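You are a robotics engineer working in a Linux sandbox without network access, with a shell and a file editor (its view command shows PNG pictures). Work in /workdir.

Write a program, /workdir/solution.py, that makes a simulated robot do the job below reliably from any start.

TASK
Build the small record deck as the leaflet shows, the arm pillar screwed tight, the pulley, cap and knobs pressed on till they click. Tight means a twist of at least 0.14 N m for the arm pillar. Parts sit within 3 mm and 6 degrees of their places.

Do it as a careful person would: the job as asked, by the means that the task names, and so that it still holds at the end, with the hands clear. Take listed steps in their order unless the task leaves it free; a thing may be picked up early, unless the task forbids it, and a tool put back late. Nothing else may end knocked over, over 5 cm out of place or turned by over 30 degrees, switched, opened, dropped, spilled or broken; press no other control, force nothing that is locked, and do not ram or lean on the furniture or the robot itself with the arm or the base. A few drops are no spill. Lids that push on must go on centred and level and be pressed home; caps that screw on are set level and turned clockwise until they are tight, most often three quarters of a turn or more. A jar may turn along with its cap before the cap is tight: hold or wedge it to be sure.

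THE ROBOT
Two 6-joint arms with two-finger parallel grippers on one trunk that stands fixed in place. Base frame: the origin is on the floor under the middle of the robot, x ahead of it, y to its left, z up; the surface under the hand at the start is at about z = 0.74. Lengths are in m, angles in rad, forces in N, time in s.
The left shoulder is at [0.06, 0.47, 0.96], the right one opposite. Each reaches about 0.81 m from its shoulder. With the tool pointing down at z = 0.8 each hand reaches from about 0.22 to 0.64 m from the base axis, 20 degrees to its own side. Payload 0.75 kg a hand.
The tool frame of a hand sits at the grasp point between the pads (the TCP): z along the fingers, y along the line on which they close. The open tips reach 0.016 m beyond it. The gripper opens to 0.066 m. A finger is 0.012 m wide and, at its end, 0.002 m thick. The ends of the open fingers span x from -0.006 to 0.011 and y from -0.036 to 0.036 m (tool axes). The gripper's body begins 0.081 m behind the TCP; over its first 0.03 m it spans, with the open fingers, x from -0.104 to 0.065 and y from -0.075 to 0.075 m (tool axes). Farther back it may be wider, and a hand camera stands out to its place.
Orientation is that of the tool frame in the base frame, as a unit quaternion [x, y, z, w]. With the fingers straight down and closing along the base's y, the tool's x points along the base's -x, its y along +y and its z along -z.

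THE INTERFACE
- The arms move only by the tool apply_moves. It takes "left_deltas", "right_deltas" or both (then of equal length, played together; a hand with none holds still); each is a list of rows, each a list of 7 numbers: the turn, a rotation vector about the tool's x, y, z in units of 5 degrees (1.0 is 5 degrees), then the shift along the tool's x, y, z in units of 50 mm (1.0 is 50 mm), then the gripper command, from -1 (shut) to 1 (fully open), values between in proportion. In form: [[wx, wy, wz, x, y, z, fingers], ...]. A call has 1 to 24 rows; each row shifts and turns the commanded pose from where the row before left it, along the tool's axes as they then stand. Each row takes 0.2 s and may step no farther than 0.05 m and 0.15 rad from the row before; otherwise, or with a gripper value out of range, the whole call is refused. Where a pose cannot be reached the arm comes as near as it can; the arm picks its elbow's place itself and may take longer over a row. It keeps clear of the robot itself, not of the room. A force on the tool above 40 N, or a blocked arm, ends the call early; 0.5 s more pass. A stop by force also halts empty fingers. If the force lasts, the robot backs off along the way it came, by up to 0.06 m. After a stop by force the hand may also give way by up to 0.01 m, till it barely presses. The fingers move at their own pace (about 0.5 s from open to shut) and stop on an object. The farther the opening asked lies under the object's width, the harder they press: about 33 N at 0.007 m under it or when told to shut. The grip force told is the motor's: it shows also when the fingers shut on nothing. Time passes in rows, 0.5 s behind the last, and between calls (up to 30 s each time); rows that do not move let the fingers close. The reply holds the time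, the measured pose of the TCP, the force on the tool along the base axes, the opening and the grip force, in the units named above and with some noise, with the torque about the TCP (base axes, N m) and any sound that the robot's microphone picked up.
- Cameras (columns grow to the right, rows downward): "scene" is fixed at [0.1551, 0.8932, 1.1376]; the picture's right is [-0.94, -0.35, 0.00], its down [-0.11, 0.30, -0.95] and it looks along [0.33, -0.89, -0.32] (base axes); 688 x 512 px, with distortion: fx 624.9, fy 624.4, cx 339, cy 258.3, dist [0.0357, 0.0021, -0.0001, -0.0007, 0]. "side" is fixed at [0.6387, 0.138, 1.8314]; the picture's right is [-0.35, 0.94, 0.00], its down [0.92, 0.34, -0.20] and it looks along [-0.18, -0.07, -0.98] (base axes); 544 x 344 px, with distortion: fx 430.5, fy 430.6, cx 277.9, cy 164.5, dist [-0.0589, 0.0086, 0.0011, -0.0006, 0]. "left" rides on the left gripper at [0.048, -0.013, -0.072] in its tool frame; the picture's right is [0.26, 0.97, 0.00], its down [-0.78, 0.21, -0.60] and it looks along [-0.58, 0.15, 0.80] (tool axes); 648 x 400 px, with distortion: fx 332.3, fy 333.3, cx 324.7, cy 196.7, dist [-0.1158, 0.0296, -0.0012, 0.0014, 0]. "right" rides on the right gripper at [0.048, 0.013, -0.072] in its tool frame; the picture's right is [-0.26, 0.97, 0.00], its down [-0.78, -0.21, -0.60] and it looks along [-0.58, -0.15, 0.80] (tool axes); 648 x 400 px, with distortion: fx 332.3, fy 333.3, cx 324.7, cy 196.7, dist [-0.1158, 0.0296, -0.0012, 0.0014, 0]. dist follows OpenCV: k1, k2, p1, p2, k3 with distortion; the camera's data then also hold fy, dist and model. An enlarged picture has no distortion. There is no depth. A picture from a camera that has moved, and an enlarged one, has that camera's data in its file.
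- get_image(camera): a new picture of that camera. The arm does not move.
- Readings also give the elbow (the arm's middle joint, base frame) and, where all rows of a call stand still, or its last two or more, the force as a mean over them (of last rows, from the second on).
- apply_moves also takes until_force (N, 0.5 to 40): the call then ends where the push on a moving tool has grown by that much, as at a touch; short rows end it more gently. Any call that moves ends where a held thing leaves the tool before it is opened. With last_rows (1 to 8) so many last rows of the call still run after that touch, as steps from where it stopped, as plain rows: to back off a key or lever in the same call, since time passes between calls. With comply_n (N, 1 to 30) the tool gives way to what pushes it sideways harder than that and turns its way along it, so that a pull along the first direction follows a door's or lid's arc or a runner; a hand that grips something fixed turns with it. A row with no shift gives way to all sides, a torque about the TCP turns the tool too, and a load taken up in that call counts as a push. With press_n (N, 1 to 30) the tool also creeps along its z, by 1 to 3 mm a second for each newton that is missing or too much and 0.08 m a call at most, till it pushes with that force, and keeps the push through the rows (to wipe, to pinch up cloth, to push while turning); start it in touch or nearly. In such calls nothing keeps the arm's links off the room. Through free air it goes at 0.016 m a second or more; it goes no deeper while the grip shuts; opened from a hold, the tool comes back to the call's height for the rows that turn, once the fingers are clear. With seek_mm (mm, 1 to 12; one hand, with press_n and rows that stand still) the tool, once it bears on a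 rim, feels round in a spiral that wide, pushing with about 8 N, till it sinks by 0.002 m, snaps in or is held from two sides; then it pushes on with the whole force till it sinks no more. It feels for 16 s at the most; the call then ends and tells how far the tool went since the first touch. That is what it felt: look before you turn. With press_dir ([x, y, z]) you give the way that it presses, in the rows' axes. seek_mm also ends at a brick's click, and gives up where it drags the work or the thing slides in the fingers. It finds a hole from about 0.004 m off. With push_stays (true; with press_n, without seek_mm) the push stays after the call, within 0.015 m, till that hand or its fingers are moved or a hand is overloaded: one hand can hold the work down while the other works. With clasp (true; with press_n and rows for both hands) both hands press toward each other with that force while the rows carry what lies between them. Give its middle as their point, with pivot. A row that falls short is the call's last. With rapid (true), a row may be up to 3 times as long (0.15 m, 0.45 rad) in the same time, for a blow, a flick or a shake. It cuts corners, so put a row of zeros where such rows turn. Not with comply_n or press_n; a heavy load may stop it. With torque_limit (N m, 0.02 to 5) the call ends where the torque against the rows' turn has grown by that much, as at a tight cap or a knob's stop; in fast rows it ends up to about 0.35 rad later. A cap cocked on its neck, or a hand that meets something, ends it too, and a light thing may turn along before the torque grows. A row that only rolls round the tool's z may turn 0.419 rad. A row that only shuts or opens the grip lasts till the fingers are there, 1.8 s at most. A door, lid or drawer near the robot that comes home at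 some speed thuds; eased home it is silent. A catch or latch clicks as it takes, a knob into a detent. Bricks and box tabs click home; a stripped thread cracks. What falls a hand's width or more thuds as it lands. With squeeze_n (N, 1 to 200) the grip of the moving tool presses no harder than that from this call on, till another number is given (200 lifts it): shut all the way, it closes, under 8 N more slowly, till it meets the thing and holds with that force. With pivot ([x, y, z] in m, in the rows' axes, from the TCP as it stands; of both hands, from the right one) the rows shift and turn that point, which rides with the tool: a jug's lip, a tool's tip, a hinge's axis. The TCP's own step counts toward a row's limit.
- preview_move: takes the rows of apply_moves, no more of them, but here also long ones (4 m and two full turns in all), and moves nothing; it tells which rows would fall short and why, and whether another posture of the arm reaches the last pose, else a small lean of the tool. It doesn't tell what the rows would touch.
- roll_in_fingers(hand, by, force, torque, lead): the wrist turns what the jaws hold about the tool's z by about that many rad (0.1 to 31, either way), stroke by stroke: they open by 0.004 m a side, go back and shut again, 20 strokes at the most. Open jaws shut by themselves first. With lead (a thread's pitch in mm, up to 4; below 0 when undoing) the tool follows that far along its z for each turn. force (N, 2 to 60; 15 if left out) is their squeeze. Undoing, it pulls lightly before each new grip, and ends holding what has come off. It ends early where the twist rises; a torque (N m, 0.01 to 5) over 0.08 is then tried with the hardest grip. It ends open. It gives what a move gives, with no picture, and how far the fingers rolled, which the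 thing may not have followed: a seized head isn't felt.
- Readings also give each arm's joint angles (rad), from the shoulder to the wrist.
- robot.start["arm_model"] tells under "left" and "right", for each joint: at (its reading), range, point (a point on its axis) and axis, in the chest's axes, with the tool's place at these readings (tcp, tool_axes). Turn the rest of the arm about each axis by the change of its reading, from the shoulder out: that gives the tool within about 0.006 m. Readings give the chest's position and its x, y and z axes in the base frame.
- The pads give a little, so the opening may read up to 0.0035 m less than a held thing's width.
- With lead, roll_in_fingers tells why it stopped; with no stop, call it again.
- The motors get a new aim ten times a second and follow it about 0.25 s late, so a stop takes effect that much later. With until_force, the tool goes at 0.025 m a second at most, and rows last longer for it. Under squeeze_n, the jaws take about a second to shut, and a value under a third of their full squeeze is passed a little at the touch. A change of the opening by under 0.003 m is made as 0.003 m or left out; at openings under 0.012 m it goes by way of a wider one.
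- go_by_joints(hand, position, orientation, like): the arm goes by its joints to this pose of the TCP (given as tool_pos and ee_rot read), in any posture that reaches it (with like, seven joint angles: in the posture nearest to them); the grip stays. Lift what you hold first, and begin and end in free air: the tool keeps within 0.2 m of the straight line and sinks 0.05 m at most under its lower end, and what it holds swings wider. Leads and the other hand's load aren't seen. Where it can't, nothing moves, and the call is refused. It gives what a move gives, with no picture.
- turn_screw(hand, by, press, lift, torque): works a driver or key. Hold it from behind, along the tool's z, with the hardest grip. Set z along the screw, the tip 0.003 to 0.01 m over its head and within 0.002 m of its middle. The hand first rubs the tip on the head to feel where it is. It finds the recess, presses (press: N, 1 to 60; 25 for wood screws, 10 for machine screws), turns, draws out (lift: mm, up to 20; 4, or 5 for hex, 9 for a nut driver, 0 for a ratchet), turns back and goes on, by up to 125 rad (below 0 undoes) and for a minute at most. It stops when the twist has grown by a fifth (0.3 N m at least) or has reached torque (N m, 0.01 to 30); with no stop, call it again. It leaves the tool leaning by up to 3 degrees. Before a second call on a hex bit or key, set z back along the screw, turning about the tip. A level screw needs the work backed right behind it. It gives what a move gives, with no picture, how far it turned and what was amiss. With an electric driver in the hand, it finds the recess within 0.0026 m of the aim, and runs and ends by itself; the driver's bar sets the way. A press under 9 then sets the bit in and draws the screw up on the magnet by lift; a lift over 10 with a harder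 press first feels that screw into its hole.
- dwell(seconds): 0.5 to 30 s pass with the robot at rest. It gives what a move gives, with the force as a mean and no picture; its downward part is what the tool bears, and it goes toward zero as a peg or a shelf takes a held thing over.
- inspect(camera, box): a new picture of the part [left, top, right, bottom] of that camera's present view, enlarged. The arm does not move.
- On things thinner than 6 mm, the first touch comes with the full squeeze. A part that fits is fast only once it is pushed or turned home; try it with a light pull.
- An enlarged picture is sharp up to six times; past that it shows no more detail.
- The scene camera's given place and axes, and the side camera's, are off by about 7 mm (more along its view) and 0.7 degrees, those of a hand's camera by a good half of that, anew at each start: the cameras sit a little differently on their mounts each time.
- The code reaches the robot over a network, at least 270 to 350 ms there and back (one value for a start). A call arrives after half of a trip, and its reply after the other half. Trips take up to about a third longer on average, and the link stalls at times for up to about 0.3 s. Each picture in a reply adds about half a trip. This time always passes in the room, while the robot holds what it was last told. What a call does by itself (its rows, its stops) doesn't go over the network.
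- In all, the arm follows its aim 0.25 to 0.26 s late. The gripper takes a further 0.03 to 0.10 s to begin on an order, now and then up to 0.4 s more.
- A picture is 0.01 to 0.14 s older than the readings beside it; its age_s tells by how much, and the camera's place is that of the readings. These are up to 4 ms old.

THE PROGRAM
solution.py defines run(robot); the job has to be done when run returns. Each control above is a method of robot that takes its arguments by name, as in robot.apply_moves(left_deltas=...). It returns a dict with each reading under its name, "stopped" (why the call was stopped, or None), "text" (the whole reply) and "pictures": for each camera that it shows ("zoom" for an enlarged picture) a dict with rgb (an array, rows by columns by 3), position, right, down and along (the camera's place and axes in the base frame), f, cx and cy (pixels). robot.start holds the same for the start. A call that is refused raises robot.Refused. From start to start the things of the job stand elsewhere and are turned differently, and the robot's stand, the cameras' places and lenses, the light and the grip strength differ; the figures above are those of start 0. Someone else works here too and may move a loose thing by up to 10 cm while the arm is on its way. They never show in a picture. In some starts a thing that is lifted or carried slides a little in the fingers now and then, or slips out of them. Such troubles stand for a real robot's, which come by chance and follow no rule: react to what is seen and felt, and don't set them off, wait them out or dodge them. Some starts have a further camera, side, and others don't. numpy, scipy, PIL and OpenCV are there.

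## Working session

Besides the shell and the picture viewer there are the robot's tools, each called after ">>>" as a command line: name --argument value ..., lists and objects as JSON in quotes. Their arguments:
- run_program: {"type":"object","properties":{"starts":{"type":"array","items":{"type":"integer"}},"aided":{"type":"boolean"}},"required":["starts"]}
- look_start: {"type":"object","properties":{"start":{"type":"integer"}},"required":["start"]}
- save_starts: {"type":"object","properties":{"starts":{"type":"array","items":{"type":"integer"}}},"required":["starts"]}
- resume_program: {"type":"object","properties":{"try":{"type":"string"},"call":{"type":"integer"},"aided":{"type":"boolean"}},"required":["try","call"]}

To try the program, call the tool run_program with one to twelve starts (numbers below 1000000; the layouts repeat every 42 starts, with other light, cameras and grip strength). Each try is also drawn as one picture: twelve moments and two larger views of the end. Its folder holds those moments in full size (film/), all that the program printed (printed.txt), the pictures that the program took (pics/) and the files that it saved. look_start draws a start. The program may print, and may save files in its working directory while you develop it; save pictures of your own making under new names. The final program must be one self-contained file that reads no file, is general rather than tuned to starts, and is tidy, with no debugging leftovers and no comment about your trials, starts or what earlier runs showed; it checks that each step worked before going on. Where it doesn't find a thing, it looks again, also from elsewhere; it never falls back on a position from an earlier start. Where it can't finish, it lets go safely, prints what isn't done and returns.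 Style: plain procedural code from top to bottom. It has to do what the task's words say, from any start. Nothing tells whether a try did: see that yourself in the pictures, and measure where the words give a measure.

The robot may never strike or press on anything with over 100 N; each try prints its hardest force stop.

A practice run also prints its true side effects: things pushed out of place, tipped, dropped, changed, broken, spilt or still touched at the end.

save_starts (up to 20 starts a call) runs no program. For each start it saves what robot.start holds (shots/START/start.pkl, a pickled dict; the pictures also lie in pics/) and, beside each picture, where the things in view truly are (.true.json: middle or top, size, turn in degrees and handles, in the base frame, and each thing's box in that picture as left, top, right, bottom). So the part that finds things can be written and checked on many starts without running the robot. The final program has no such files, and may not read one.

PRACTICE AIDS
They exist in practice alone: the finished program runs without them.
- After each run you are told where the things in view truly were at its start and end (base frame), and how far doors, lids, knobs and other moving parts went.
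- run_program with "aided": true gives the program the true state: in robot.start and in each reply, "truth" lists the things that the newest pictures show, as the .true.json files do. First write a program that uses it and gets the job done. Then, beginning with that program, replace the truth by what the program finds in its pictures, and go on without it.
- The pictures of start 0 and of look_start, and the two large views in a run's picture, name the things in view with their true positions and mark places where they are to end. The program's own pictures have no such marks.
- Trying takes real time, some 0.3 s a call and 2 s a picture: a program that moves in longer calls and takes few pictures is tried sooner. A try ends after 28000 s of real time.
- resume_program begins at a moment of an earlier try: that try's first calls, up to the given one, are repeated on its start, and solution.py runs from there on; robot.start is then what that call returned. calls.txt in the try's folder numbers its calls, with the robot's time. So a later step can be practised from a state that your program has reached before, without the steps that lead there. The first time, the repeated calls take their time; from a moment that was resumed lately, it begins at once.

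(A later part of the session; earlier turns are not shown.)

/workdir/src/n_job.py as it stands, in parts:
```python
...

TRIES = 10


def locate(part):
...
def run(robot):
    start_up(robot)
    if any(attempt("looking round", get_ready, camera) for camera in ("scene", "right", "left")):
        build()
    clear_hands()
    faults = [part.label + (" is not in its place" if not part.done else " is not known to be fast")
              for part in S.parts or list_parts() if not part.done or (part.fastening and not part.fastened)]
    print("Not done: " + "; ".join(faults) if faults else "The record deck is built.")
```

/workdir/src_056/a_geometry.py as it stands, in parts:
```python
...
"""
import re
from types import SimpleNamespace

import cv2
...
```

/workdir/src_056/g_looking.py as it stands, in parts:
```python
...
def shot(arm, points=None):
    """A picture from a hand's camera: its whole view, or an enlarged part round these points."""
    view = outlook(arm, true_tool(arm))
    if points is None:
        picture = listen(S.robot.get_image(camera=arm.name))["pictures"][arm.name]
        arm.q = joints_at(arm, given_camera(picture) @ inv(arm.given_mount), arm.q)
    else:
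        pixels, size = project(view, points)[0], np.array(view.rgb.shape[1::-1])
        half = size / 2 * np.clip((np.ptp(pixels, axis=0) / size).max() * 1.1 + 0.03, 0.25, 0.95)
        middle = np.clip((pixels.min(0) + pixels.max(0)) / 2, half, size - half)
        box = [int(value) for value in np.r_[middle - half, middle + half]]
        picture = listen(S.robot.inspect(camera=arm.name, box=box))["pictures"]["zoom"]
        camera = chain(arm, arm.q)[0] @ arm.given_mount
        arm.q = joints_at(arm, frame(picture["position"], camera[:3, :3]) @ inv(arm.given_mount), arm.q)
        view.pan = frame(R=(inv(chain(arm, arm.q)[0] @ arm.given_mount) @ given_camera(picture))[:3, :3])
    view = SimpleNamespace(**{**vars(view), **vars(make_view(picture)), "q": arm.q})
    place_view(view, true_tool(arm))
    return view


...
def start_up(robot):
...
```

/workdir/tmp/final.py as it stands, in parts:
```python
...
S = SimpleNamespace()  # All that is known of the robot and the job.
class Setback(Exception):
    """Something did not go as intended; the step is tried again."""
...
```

```bash
cd /workdir; python3 final.py; grep -h "found\|examine" runs/057_start{397794,96}/log.txt | cut -c1-220; grep -h "found\|room\|examine head\|SETBACK\|CHECKP\|plan head\|plan knob" runs/057_start760695/log.txt | sed 's/np.float64//g' | cut -c1-200
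```

```text
2793 lines; unused: [] longest 139
  75  246 #2 found plinth  ['pull 0.50', 'idle 0.74', 'spin 0.68', 'plat 0.72', 'rest 0.50', 'pill 0.63', 'arm 0.55', 'cap 0.69', 'head 0.57', 'coun 0.61', 'knob 0.42', 'knob 0.34', 'weig 0.70']
  79  263 #3 examine counterweight merit 0.69 edge 0.61 n 449 at [ 643.62 -250.09  762.  ] axis [-0.53  0.85 -0.  ] 
 122  374 #17 examine counterweight merit 0.71 edge 0.77 n 410 at [355.05  69.35 763.24] axis [ 0.87 -0.5   0.  ] 
  79  227 #2 found plinth  ['pull 0.63', 'idle 0.74', 'spin 0.66', 'plat 0.72', 'rest 0.53', 'pill 0.64', 'arm 0.58', 'cap 0.72', 'head 0.62', 'coun 0.63', 'knob 0.50', 'knob 0.39', 'weig 0.76']
  83  245 #3 examine counterweight merit 0.53 edge 0.60 n 445 at [ 643.15 -250.76  761.75] axis [-0.53  0.85  0.01] 
 128  380 #16 examine counterweight merit 0.69 edge 0.77 n 396 at [358.06  65.15 763.97] axis [ 0.87 -0.49  0.  ] 
  77  227 #2 found plinth  ['pull 0.55', 'idle 0.72', 'spin 0.62', 'plat 0.67', 'rest 0.48', 'pill 0.52', 'arm 0.53', 'cap 0.54', 'head 0.50', 'coun 0.47', 'knob 0.48', 'knob 0.47', 'weig 0.55']
  82  245 CHECKPOINT 0pulley 82
 161  384 CHECKPOINT 1idler 161
 275  588 CHECKPOINT 2spindle 275
 317  675 #184 SETBACK plinth  spindle: the arm was stopped
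 390  805 #235 SETBACK plinth  spindle: it did not go on
 433  892 CHECKPOINT 3platter 433
 474  973 CHECKPOINT 4rest 474
 530 1078 CHECKPOINT 5pillar 530
 534 1101 #351 room knob  ('right', array([ 0.06, -0.08,  0.01]), array([-0.71,  0.71,  0.  ]), (0.04), (0.588812039867768), (1.77727608592587), 0.039714835286007735)
 736 1553 CHECKPOINT 6arm 736
 773 1623 CHECKPOINT 7cap 773
 809 1690 CHECKPOINT 8headshell 809
 813 1696 #538 examine headshell  
 825 1817 #543 examine headshell  
 845 1907 #552 examine headshell  
 906 2065 #580 examine headshell merit 0.12 edge 0.35 n 469 at [ 824.79 -204.07  744.75] axis [-0.87 -0.43  0.22] 
 983 2243 #617 examine headshell merit 0.16 edge 0.50 n 538 at [416.35  61.89 780.58] axis [0.8  0.02 0.59] 
 983 2243 #618 SETBACK plinth  headshell: it cannot be found
1020 2323 #635 examine headshell merit 0.42 edge 0.77 n 513 at [ 720.01 -277.62  759.41] axis [ 0.01 -0.01  1.  ] 
1022 2338 #639 plan headshell  ('right', 42, (0.33), (1.78))
1043 2375 #651 examine headshell merit 0.49 edge 0.74 n 550 at [ 508.74 -267.    759.9 ] axis [-0.   -0.02  1.  ] 
1045 2379 #655 plan headshell  ('right', 37, (0.15), (0.37))
1080 2439 CHECKPOINT 9counterweight 1080
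1133 2524 CHECKPOINT 10knob 1133
1137 2548 #737 room knob  ('left', array([ 0.06, -0.08,  0.01]), array([-0.71, -0.71,  0.  ]), (0.02), (0.36217542509553025), (1.5733202162345536), 0.029929331992159924)
1159 2603 #748 plan knob  ('right', 38, (0.36), (6.5))
1184 2660 #761 plan knob  ('right', 0, (0.18), (4.74))
1207 2716 #773 plan knob  ('left', 20, (0.38), (2.47))
1232 2760 #786 plan knob  ('left', 42, (0.26), (0.78))
1264 2811 #816 press plan knob  ('left', 45, (0.23))
1280 2842 CHECKPOINT 11knob 1280
1285 2851 #831 plan knob  ('right', 32, (0.25), (0.42))
1330 2948 #871 press plan knob  ('left', 18, (0.01))
1344 2970 CHECKPOINT 12weight 1344
```

```bash
cd /workdir && sed -n 1,22p src/a_geometry.py | grep -n "import"; grep -n "^def start_up" -A5 src/*.py | cut -d- -f3-; python3 - <<'E'
import re,glob
p='src/a_geometry.py'; s=open(p).read(); assert 'import re\n' in s; open(p,'w').write(s.replace('import re\n','import re\nimport time\n',1))
p='src/g_looking.py'; s=open(p).read()
old='''or an enlarged part round these points."""
'''
assert s.count(old)==1; open(p,'w').write(s.replace(old,old+'''    if time.monotonic() > S.deadline:
        raise Setback("time is up")
'''))
p='src/n_job.py'; s=open(p).read()
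s=s.replace('TRIES = 10\n','TRIES = 10\nTIME_LIMIT = 4350  # Seconds of real time, after which the hands are cleared and the job is left.\n').replace('''    start_up(robot)
    if any''','''    S.deadline = time.monotonic() + TIME_LIMIT
    start_up(robot)
    if any''')
open(p,'w').write(s)
E
python3 final.py; cp solution.py sol_058.py; grep -n "\btime\b *[=.]\|deadline\|TIME_LIMIT" solution.py; diff sol_056.py solution.py | grep -c '^[<>]'; python3 -c "import solution"
```

```text
6:import re
7:from types import SimpleNamespace
9:import cv2
10:import numpy as np
11:from scipy.spatial import ConvexHull
12:from scipy.spatial.transform import Rotation
src/g_looking.py:202:def start_up(robot):
    S.robot, S.reading, S.board, S.parts, S.arms = robot, robot.start, None, [], []
    S.random, S.plinth_sure = np.random.default_rng(0), False
    for n, name in enumerate(("left", "right")):
        arm = SimpleNamespace(name=name, shoulder=SHOULDERS[name], held=None, grasp=None, mishaps=0, opening=FULL_GAP,
                              state=slice(n * len(ARM_SPREADS), (n + 1) * len(ARM_SPREADS)))
2798 lines; unused: [] longest 139
1041:    if time.monotonic() > S.deadline:
2608:TIME_LIMIT = 4350  # Seconds of real time, after which the hands are cleared and the job is left.
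2791:    S.deadline = time.monotonic() + TIME_LIMIT
33
```

>>> run_program --starts '[231671,123738,110236,658666,57150,772468,119550,134206,399775,373723]'

```text
start 231671: the program ran to its end; ended at 1987 s after 960 calls; force stops 0; side effects: none; picture: runs/058_start231671/film.png
truly, at the start (base frame, m): deck plinth middle [0.421, 0.002, 0.776], turned -89.0 degrees; idler wheel middle [0.556, 0.258, 0.756], turned 144.0 degrees; platter spindle middle [0.305, 0.436, 0.775], turned -170.0 degrees; deck platter middle [0.423, 0.391, 0.767], turned 178.0 degrees; record weight middle [0.442, -0.298, 0.758], turned 171.0 degrees; arm rest middle [0.391, -0.334, 0.776], turned -89.0 degrees; tone arm middle [0.472, -0.193, 0.77], turned -89.0 degrees; counterweight middle [0.36, -0.262, 0.762], turned 163.0 degrees; headshell middle [0.278, -0.31, 0.76], turned -141.0 degrees; motor pulley middle [0.276, 0.129, 0.757], turned -22.0 degrees; arm pillar middle [0.585, -0.319, 0.763], turned 105.0 degrees; pivot cap middle [0.319, -0.316, 0.757], turned 108.0 degrees; deck knob middle [0.363, -0.171, 0.758], turned -145.0 degrees; deck knob middle [0.502, -0.266, 0.758], turned -135.0 degrees; record deck parts board middle [0.431, 0.002, 0.756], turned -89.0 degrees
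truly, at the end (base frame, m): deck plinth middle [0.418, -0.001, 0.776], turned -91.0 degrees; idler wheel middle [0.468, 0.064, 0.795], turned 114.0 degrees; platter spindle middle [0.426, 0.024, 0.799], turned 49.0 degrees; deck platter middle [0.426, 0.023, 0.807], turned -160.0 degrees; record weight middle [0.426, 0.023, 0.832], turned 150.0 degrees; arm rest middle [0.396, -0.106, 0.798], turned -91.0 degrees; tone arm middle [0.434, -0.107, 0.818], turned -91.0 degrees; counterweight middle [0.496, -0.107, 0.818], turned 89.0 degrees; headshell middle [0.356, -0.106, 0.814], turned -90.0 degrees; motor pulley middle [0.441, 0.074, 0.795], turned -70.0 degrees; arm pillar middle [0.471, -0.107, 0.811], turned -97.0 degrees; pivot cap middle [0.471, -0.107, 0.833], turned 114.0 degrees; deck knob middle [0.344, 0.117, 0.796], turned 174.0 degrees; deck knob middle [0.337, -0.056, 0.796], turned -105.0 degrees
platter: the arm was stopped
The record deck is built.

start 123738: the program ran to its end; ended at 1683 s after 859 calls; force stops 0; side effects: none; picture: runs/058_start123738/film.png
truly, at the start (base frame, m): deck plinth middle [0.515, -0.09, 0.776], turned -90.0 degrees; idler wheel middle [0.372, 0.2, 0.756], turned 108.0 degrees; platter spindle middle [0.376, 0.321, 0.775], turned -150.0 degrees; deck platter middle [0.622, 0.186, 0.767], turned -92.0 degrees; record weight middle [0.68, -0.395, 0.758], turned 78.0 degrees; arm rest middle [0.48, -0.425, 0.776], turned -90.0 degrees; tone arm middle [0.563, -0.285, 0.77], turned -90.0 degrees; counterweight middle [0.378, -0.427, 0.762], turned -86.0 degrees; headshell middle [0.512, -0.347, 0.76], turned -145.0 degrees; motor pulley middle [0.419, 0.096, 0.757], turned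 -173.0 degrees; arm pillar middle [0.429, -0.344, 0.763], turned 37.0 degrees; pivot cap middle [0.607, -0.407, 0.757], turned -90.0 degrees; deck knob middle [0.354, -0.337, 0.753], turned -38.0 degrees; deck knob middle [0.421, -0.416, 0.758], turned -36.0 degrees; record deck parts board middle [0.525, -0.09, 0.756], turned -90.0 degrees
truly, at the end (base frame, m): deck plinth middle [0.512, -0.093, 0.776], turned -92.0 degrees; idler wheel middle [0.563, -0.029, 0.795], turned -15.0 degrees; platter spindle middle [0.52, -0.068, 0.799], turned 29.0 degrees; deck platter middle [0.52, -0.068, 0.807], turned -114.0 degrees; record weight middle [0.52, -0.068, 0.832], turned 145.0 degrees; arm rest middle [0.488, -0.197, 0.798], turned -91.0 degrees; tone arm middle [0.526, -0.199, 0.818], turned -91.0 degrees; counterweight middle [0.588, -0.2, 0.818], turned 89.0 degrees; headshell middle [0.448, -0.197, 0.814], turned -90.0 degrees; arm pillar middle [0.563, -0.199, 0.811], turned -123.0 degrees; pivot cap middle [0.563, -0.199, 0.833], turned -62.0 degrees; deck knob middle [0.44, 0.027, 0.796], turned 149.0 degrees; deck knob middle [0.43, -0.146, 0.796], turned -9.0 degrees
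The record deck is built.

start 110236: the program ran to its end; ended at 1832 s after 871 calls; force stops 0; side effects: none; picture: runs/058_start110236/film.png
truly, at the start (base frame, m): deck plinth middle [0.509, 0.094, 0.776], turned 171.0 degrees; idler wheel middle [0.366, 0.319, 0.756], turned -91.0 degrees; platter spindle middle [0.329, 0.388, 0.785], turned -92.0 degrees; deck platter middle [0.517, 0.368, 0.767], turned 29.0 degrees; record weight middle [0.342, -0.27, 0.758], turned -6.0 degrees; arm rest middle [0.418, -0.277, 0.776], turned -91.0 degrees; tone arm middle [0.504, -0.139, 0.77], turned -91.0 degrees; counterweight middle [0.604, -0.275, 0.762], turned 60.0 degrees; headshell middle [0.504, -0.18, 0.76], turned 69.0 degrees; motor pulley middle [0.331, 0.185, 0.757], turned -60.0 degrees; arm pillar middle [0.353, -0.194, 0.763], turned -2.0 degrees; pivot cap middle [0.569, -0.181, 0.757], turned 119.0 degrees; deck knob middle [0.391, -0.128, 0.758], turned 53.0 degrees; deck knob middle [0.403, -0.194, 0.758], turned -98.0 degrees; record deck parts board middle [0.47, 0.056, 0.756], turned -91.0 degrees
truly, at the end (base frame, m): deck plinth middle [0.509, 0.095, 0.776], turned 171.0 degrees; idler wheel middle [0.566, 0.036, 0.795], turned 39.0 degrees; platter spindle middle [0.532, 0.083, 0.799], turned -43.0 degrees; deck platter middle [0.532, 0.083, 0.807], turned -42.0 degrees; record weight middle [0.531, 0.083, 0.832], turned 64.0 degrees; arm rest middle [0.408, 0.132, 0.798], turned -9.0 degrees; tone arm middle [0.402, 0.094, 0.818], turned 171.0 degrees; counterweight middle [0.392, 0.033, 0.818], turned 171.0 degrees; headshell middle [0.413, 0.172, 0.814], turned 172.0 degrees; motor pulley middle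 [0.579, 0.061, 0.795], turned -110.0 degrees; arm pillar middle [0.396, 0.058, 0.811], turned -174.0 degrees; pivot cap middle [0.396, 0.058, 0.834], turned 149.0 degrees; deck knob middle [0.636, 0.15, 0.796], turned 75.0 degrees; deck knob middle [0.466, 0.183, 0.796], turned -152.0 degrees
The record deck is built.

start 658666: the program ran to its end; ended at 2140 s after 1064 calls; force stops 0; side effects: none; picture: runs/058_start658666/film.png
truly, at the start (base frame, m): deck plinth middle [0.474, 0.004, 0.776], turned 0.0 degrees; idler wheel middle [0.305, 0.291, 0.753], turned 175.0 degrees; platter spindle middle [0.364, 0.387, 0.785], turned 99.0 degrees; deck platter middle [0.515, 0.353, 0.767], turned 9.0 degrees; record weight middle [0.389, -0.325, 0.758], turned 172.0 degrees; arm rest middle [0.43, -0.325, 0.776], turned -90.0 degrees; tone arm middle [0.513, -0.185, 0.77], turned -90.0 degrees; counterweight middle [0.53, -0.257, 0.762], turned -116.0 degrees; headshell middle [0.403, -0.209, 0.76], turned 166.0 degrees; motor pulley middle [0.343, 0.154, 0.757], turned 66.0 degrees; arm pillar middle [0.495, -0.325, 0.774], turned -90.0 degrees; pivot cap middle [0.548, -0.329, 0.757], turned -133.0 degrees; deck knob middle [0.32, -0.184, 0.758], turned -154.0 degrees; deck knob middle [0.441, -0.227, 0.758], turned -86.0 degrees; record deck parts board middle [0.475, 0.01, 0.756], turned -90.0 degrees
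truly, at the end (base frame, m): deck plinth middle [0.469, 0.013, 0.776], turned 4.0 degrees; idler wheel middle [0.401, 0.057, 0.795], turned 143.0 degrees; platter spindle middle [0.444, 0.019, 0.799], turned 18.0 degrees; deck platter middle [0.444, 0.019, 0.807], turned -69.0 degrees; record weight middle [0.444, 0.019, 0.832], turned -105.0 degrees; arm rest middle [0.576, 0.0, 0.798], turned 4.0 degrees; tone arm middle [0.573, 0.038, 0.818], turned 4.0 degrees; counterweight middle [0.569, 0.1, 0.818], turned -176.0 degrees; headshell middle [0.578, -0.04, 0.814], turned 2.0 degrees; motor pulley middle [0.393, 0.029, 0.795], turned 69.0 degrees; arm pillar middle [0.57, 0.075, 0.811], turned -25.0 degrees; pivot cap middle [0.57, 0.075, 0.833], turned -69.0 degrees; deck knob middle [0.358, -0.07, 0.796], turned -151.0 degrees; deck knob middle [0.531, -0.063, 0.796], turned -32.0 degrees
platter: the arm was stopped
The record deck is built.

start 57150: the program ran to its end; ended at 2395 s after 1083 calls; force stops 0; side effects: none; picture: runs/058_start57150/film.png
truly, at the start (base frame, m): deck plinth middle [0.439, -0.08, 0.776], turned 86.0 degrees; idler wheel middle [0.277, 0.342, 0.746], turned 175.0 degrees; platter spindle middle [0.341, 0.134, 0.785], turned 101.0 degrees; deck platter middle [0.454, 0.269, 0.767], turned 81.0 degrees; record weight middle [0.323, -0.3, 0.758], turned -173.0 degrees; arm rest middle [0.38, -0.425, 0.776], turned -90.0 degrees; tone arm middle [0.463, -0.285, 0.77], turned -90.0 degrees; counterweight middle [0.304, -0.423, 0.762], turned 122.0 degrees; headshell middle [0.578, -0.373, 0.76], turned 117.0 degrees; motor pulley middle [0.551, 0.102, 0.757], turned 80.0 degrees; arm pillar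 middle [0.451, -0.421, 0.763], turned -19.0 degrees; pivot cap middle [0.476, -0.332, 0.757], turned -119.0 degrees; deck knob middle [0.233, -0.063, 0.748], turned -48.0 degrees; deck knob middle [0.339, -0.379, 0.758], turned 69.0 degrees; record deck parts board middle [0.425, -0.09, 0.756], turned -90.0 degrees
truly, at the end (base frame, m): deck plinth middle [0.439, -0.079, 0.776], turned 86.0 degrees; idler wheel middle [0.386, -0.141, 0.795], turned -130.0 degrees; platter spindle middle [0.429, -0.104, 0.799], turned 165.0 degrees; deck platter middle [0.43, -0.104, 0.807], turned 98.0 degrees; record weight middle [0.43, -0.104, 0.832], turned -158.0 degrees; arm rest middle [0.467, 0.024, 0.798], turned 85.0 degrees; tone arm middle [0.429, 0.027, 0.818], turned 85.0 degrees; counterweight middle [0.367, 0.032, 0.818], turned -95.0 degrees; headshell middle [0.507, 0.02, 0.814], turned 86.0 degrees; motor pulley middle [0.411, -0.153, 0.795], turned 36.0 degrees; arm pillar middle [0.392, 0.03, 0.811], turned -162.0 degrees; pivot cap middle [0.392, 0.03, 0.833], turned -85.0 degrees; deck knob middle [0.523, -0.029, 0.796], turned -134.0 degrees; deck knob middle [0.505, -0.201, 0.796], turned 85.0 degrees
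The record deck is built.

start 772468: the program ran to its end; ended at 1685 s after 867 calls; force stops 0; side effects: none; picture: runs/058_start772468/film.png
truly, at the start (base frame, m): deck plinth middle [0.518, -0.048, 0.776], turned -91.0 degrees; idler wheel middle [0.406, 0.253, 0.756], turned 3.0 degrees; platter spindle middle [0.404, 0.323, 0.785], turned -160.0 degrees; deck platter middle [0.595, 0.273, 0.767], turned 16.0 degrees; record weight middle [0.663, -0.377, 0.758], turned -119.0 degrees; arm rest middle [0.48, -0.383, 0.776], turned -91.0 degrees; tone arm middle [0.565, -0.243, 0.77], turned -91.0 degrees; counterweight middle [0.374, -0.355, 0.762], turned 90.0 degrees; headshell middle [0.41, -0.256, 0.76], turned -122.0 degrees; motor pulley middle [0.38, 0.159, 0.757], turned 51.0 degrees; arm pillar middle [0.545, -0.383, 0.774], turned -91.0 degrees; pivot cap middle [0.455, -0.343, 0.757], turned 135.0 degrees; deck knob middle [0.431, -0.212, 0.758], turned -173.0 degrees; deck knob middle [0.685, -0.316, 0.758], turned 166.0 degrees; record deck parts board middle [0.528, -0.048, 0.756], turned -91.0 degrees
truly, at the end (base frame, m): deck plinth middle [0.518, -0.048, 0.776], turned -91.0 degrees; idler wheel middle [0.567, 0.017, 0.795], turned -127.0 degrees; platter spindle middle [0.527, -0.024, 0.799], turned 120.0 degrees; deck platter middle [0.526, -0.024, 0.807], turned 26.0 degrees; record weight middle [0.526, -0.024, 0.832], turned -89.0 degrees; arm rest middle [0.496, -0.153, 0.798], turned -90.0 degrees; tone arm middle [0.534, -0.154, 0.818], turned -90.0 degrees; counterweight middle [0.596, -0.154, 0.818], turned -90.0 degrees; headshell middle [0.456, -0.154, 0.814], turned -90.0 degrees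; arm pillar middle [0.571, -0.154, 0.811], turned -86.0 degrees; pivot cap middle [0.571, -0.154, 0.833], turned 145.0 degrees; deck knob middle [0.437, -0.103, 0.796], turned 158.0 degrees; deck knob middle [0.445, 0.07, 0.796], turned -155.0 degrees
The record deck is built.

start 119550: the program ran to its end; ended at 1880 s after 917 calls; force stops 0; side effects: none; picture: runs/058_start119550/film.png
truly, at the start (base frame, m): deck plinth middle [0.459, -0.023, 0.776], turned -89.0 degrees; idler wheel middle [0.333, 0.195, 0.756], turned 37.0 degrees; platter spindle middle [0.367, 0.358, 0.785], turned 140.0 degrees; deck platter middle [0.521, 0.333, 0.767], turned 18.0 degrees; record weight middle [0.533, -0.358, 0.758], turned 80.0 degrees; arm rest middle [0.429, -0.358, 0.776], turned -89.0 degrees; tone arm middle [0.51, -0.217, 0.77], turned -89.0 degrees; counterweight middle [0.537, -0.264, 0.762], turned -126.0 degrees; headshell middle [0.391, -0.311, 0.76], turned -178.0 degrees; motor pulley middle [0.375, 0.14, 0.757], turned 141.0 degrees; arm pillar middle [0.319, -0.335, 0.763], turned 42.0 degrees; pivot cap middle [0.619, -0.277, 0.757], turned 128.0 degrees; deck knob middle [0.32, -0.188, 0.758], turned 142.0 degrees; deck knob middle [0.372, -0.367, 0.758], turned -44.0 degrees; record deck parts board middle [0.469, -0.022, 0.756], turned -89.0 degrees; record deck leaflet middle [0.777, -0.026, 0.873], turned -85.0 degrees
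truly, at the end (base frame, m): deck plinth middle [0.455, -0.025, 0.776], turned -91.0 degrees; idler wheel middle [0.505, 0.041, 0.795], turned -15.0 degrees; deck platter middle [0.464, 0.0, 0.807], turned 28.0 degrees; record weight middle [0.464, 0.001, 0.832], turned 137.0 degrees; arm rest middle [0.434, -0.129, 0.798], turned -92.0 degrees; tone arm middle [0.472, -0.13, 0.818], turned -91.0 degrees; counterweight middle [0.534, -0.131, 0.818], turned -91.0 degrees; headshell middle [0.394, -0.128, 0.814], turned -91.0 degrees; arm pillar middle [0.509, -0.131, 0.811], turned -82.0 degrees; pivot cap middle [0.509, -0.131, 0.834], turned 150.0 degrees; deck knob middle [0.382, 0.093, 0.796], turned 101.0 degrees; deck knob middle [0.375, -0.079, 0.796], turned -16.0 degrees
tone arm: the arm was stopped
tone arm: it is not on its seat
The record deck is built.

start 134206: the program ran to its end; ended at 1790 s after 887 calls; force stops 0; side effects: none; picture: runs/058_start134206/film.png
truly, at the start (base frame, m): deck plinth middle [0.465, 0.06, 0.776], turned -90.0 degrees; idler wheel middle [0.311, 0.44, 0.755], turned 164.0 degrees; platter spindle middle [0.397, 0.436, 0.785], turned -9.0 degrees; deck platter middle [0.515, 0.325, 0.767], turned -90.0 degrees; record weight middle [0.57, -0.275, 0.758], turned -90.0 degrees; arm rest middle [0.43, -0.275, 0.776], turned -90.0 degrees; tone arm middle [0.513, -0.135, 0.77], turned -90.0 degrees; counterweight middle [0.464, -0.276, 0.762], turned -48.0 degrees; headshell middle [0.409, -0.205, 0.76], turned 64.0 degrees; motor pulley middle [0.615, 0.192, 0.757], turned 21.0 degrees; arm pillar middle [0.626, -0.251, 0.763], turned -52.0 degrees; pivot cap middle [0.504, -0.274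, 0.757], turned 60.0 degrees; deck knob middle [0.376, -0.292, 0.758], turned -90.0 degrees; deck knob middle [0.327, -0.254, 0.758], turned 91.0 degrees; record deck parts board middle [0.475, 0.06, 0.756], turned -90.0 degrees; record deck leaflet middle [0.777, 0.159, 0.873], turned -96.0 degrees
truly, at the end (base frame, m): deck plinth middle [0.462, 0.058, 0.776], turned -92.0 degrees; idler wheel middle [0.513, 0.122, 0.795], turned 14.0 degrees; platter spindle middle [0.471, 0.083, 0.799], turned -40.0 degrees; deck platter middle [0.471, 0.083, 0.807], turned -91.0 degrees; record weight middle [0.471, 0.083, 0.832], turned -102.0 degrees; arm rest middle [0.439, -0.047, 0.798], turned -91.0 degrees; tone arm middle [0.476, -0.048, 0.818], turned -91.0 degrees; counterweight middle [0.539, -0.049, 0.818], turned 89.0 degrees; headshell middle [0.398, -0.046, 0.814], turned -91.0 degrees; motor pulley middle [0.486, 0.133, 0.795], turned -3.0 degrees; arm pillar middle [0.514, -0.049, 0.811], turned -109.0 degrees; pivot cap middle [0.514, -0.049, 0.833], turned 78.0 degrees; deck knob middle [0.391, 0.177, 0.796], turned -41.0 degrees; deck knob middle [0.38, 0.005, 0.796], turned 70.0 degrees
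speed knob: the plinth is not where it was
The record deck is built.

start 399775: the program ran to its end; ended at 1754 s after 855 calls; force stops 0; side effects: none; picture: runs/058_start399775/film.png
truly, at the start (base frame, m): deck plinth middle [0.517, -0.116, 0.776], turned -90.0 degrees; idler wheel middle [0.401, 0.175, 0.756], turned -156.0 degrees; platter spindle middle [0.418, 0.253, 0.785], turned -71.0 degrees; deck platter middle [0.585, 0.235, 0.767], turned 135.0 degrees; record weight middle [0.681, -0.443, 0.758], turned 95.0 degrees; arm rest middle [0.485, -0.452, 0.776], turned -90.0 degrees; tone arm middle [0.567, -0.311, 0.77], turned -90.0 degrees; counterweight middle [0.508, -0.405, 0.762], turned -1.0 degrees; headshell middle [0.466, -0.376, 0.76], turned -170.0 degrees; motor pulley middle [0.396, -0.116, 0.757], turned -3.0 degrees; arm pillar middle [0.407, -0.391, 0.763], turned -67.0 degrees; pivot cap middle [0.383, -0.437, 0.757], turned -16.0 degrees; deck knob middle [0.433, -0.31, 0.758], turned -144.0 degrees; deck knob middle [0.642, -0.352, 0.758], turned -158.0 degrees; record deck parts board middle [0.527, -0.116, 0.756], turned -90.0 degrees
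truly, at the end (base frame, m): deck plinth middle [0.522, -0.111, 0.776], turned -87.0 degrees; idler wheel middle [0.567, -0.043, 0.795], turned 155.0 degrees; platter spindle middle [0.528, -0.086, 0.799], turned -50.0 degrees; deck platter middle [0.528, -0.086, 0.807], turned 87.0 degrees; record weight middle [0.528, -0.085, 0.832], turned 168.0 degrees; arm rest middle [0.507, -0.217, 0.798], turned -87.0 degrees; tone arm middle [0.544, -0.215, 0.818], turned -88.0 degrees; counterweight middle [0.607, -0.212, 0.818], turned -87.0 degrees; headshell middle [0.466, -0.218, 0.814], turned -87.0 degrees; motor pulley middle [0.54, -0.035, 0.795], turned 27.0 degrees; arm pillar middle [0.582, -0.213, 0.811], turned -118.0 degrees; pivot cap middle [0.582, -0.213, 0.833], turned 8.0 degrees; deck knob middle [0.441, 0.002, 0.796], turned -63.0 degrees; deck knob middle [0.444, -0.171, 0.796], turned -126.0 degrees
arm pillar: the arm was stopped
The record deck is built.

start 373723: the program ran to its end; ended at 2527 s after 1257 calls; force stops 0; side effects: none; picture: runs/058_start373723/film.png
truly, at the start (base frame, m): deck plinth middle [0.489, -0.043, 0.776], turned -4.0 degrees; idler wheel middle [0.36, 0.228, 0.756], turned -90.0 degrees; platter spindle middle [0.338, 0.341, 0.785], turned 33.0 degrees; deck platter middle [0.519, 0.257, 0.767], turned 151.0 degrees; record weight middle [0.534, -0.371, 0.758], turned 170.0 degrees; arm rest middle [0.422, -0.367, 0.776], turned -90.0 degrees; tone arm middle [0.506, -0.228, 0.77], turned -90.0 degrees; counterweight middle [0.381, -0.368, 0.762], turned 47.0 degrees; headshell middle [0.526, -0.316, 0.76], turned -3.0 degrees; motor pulley middle [0.327, 0.122, 0.757], turned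 173.0 degrees; arm pillar middle [0.46, -0.305, 0.763], turned 171.0 degrees; pivot cap middle [0.582, -0.28, 0.757], turned 77.0 degrees; deck knob middle [0.298, -0.384, 0.751], turned -76.0 degrees; deck knob middle [0.589, -0.319, 0.758], turned 112.0 degrees; record deck parts board middle [0.469, -0.033, 0.756], turned -90.0 degrees
truly, at the end (base frame, m): deck plinth middle [0.483, -0.027, 0.776], turned 3.0 degrees; platter spindle middle [0.458, -0.021, 0.799], turned 67.0 degrees; deck platter middle [0.457, -0.02, 0.807], turned 95.0 degrees; record weight middle [0.458, -0.02, 0.832], turned -156.0 degrees; arm rest middle [0.589, -0.041, 0.798], turned 3.0 degrees; tone arm middle [0.586, -0.003, 0.818], turned 3.0 degrees; counterweight middle [0.584, 0.059, 0.818], turned 3.0 degrees; headshell middle [0.59, -0.081, 0.814], turned 2.0 degrees; arm pillar middle [0.585, 0.034, 0.811], turned 107.0 degrees; pivot cap middle [0.585, 0.034, 0.834], turned 157.0 degrees; deck knob middle [0.371, -0.109, 0.796], turned 100.0 degrees; deck knob middle [0.544, -0.103, 0.796], turned 136.0 degrees
platter: the arm was stopped
arm pillar: the plinth is not where it was
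The record deck is built.
```

```bash
cd /workdir && sed -i 's/^TIME_LIMIT = 4350/TIME_LIMIT = 27000/' src/n_job.py && python3 final.py; diff sol_058.py solution.py; python3 -c "import solution; print('import ok', callable(solution.run))"; grep -n "TIME_LIMIT" solution.py; wc -l solution.py; grep -nE "open\(|np\.load|pickle|imread|imwrite|truth|\.save\(" solution.py | head
```

```text
2798 lines; unused: [] longest 139
2608c2608
< TIME_LIMIT = 4350  # Seconds of real time, after which the hands are cleared and the job is left.
---
> TIME_LIMIT = 27000  # Seconds of real time, after which the hands are cleared and the job is left.
import ok True
2608:TIME_LIMIT = 27000  # Seconds of real time, after which the hands are cleared and the job is left.
2791:    S.deadline = time.monotonic() + TIME_LIMIT
2798 solution.py
```

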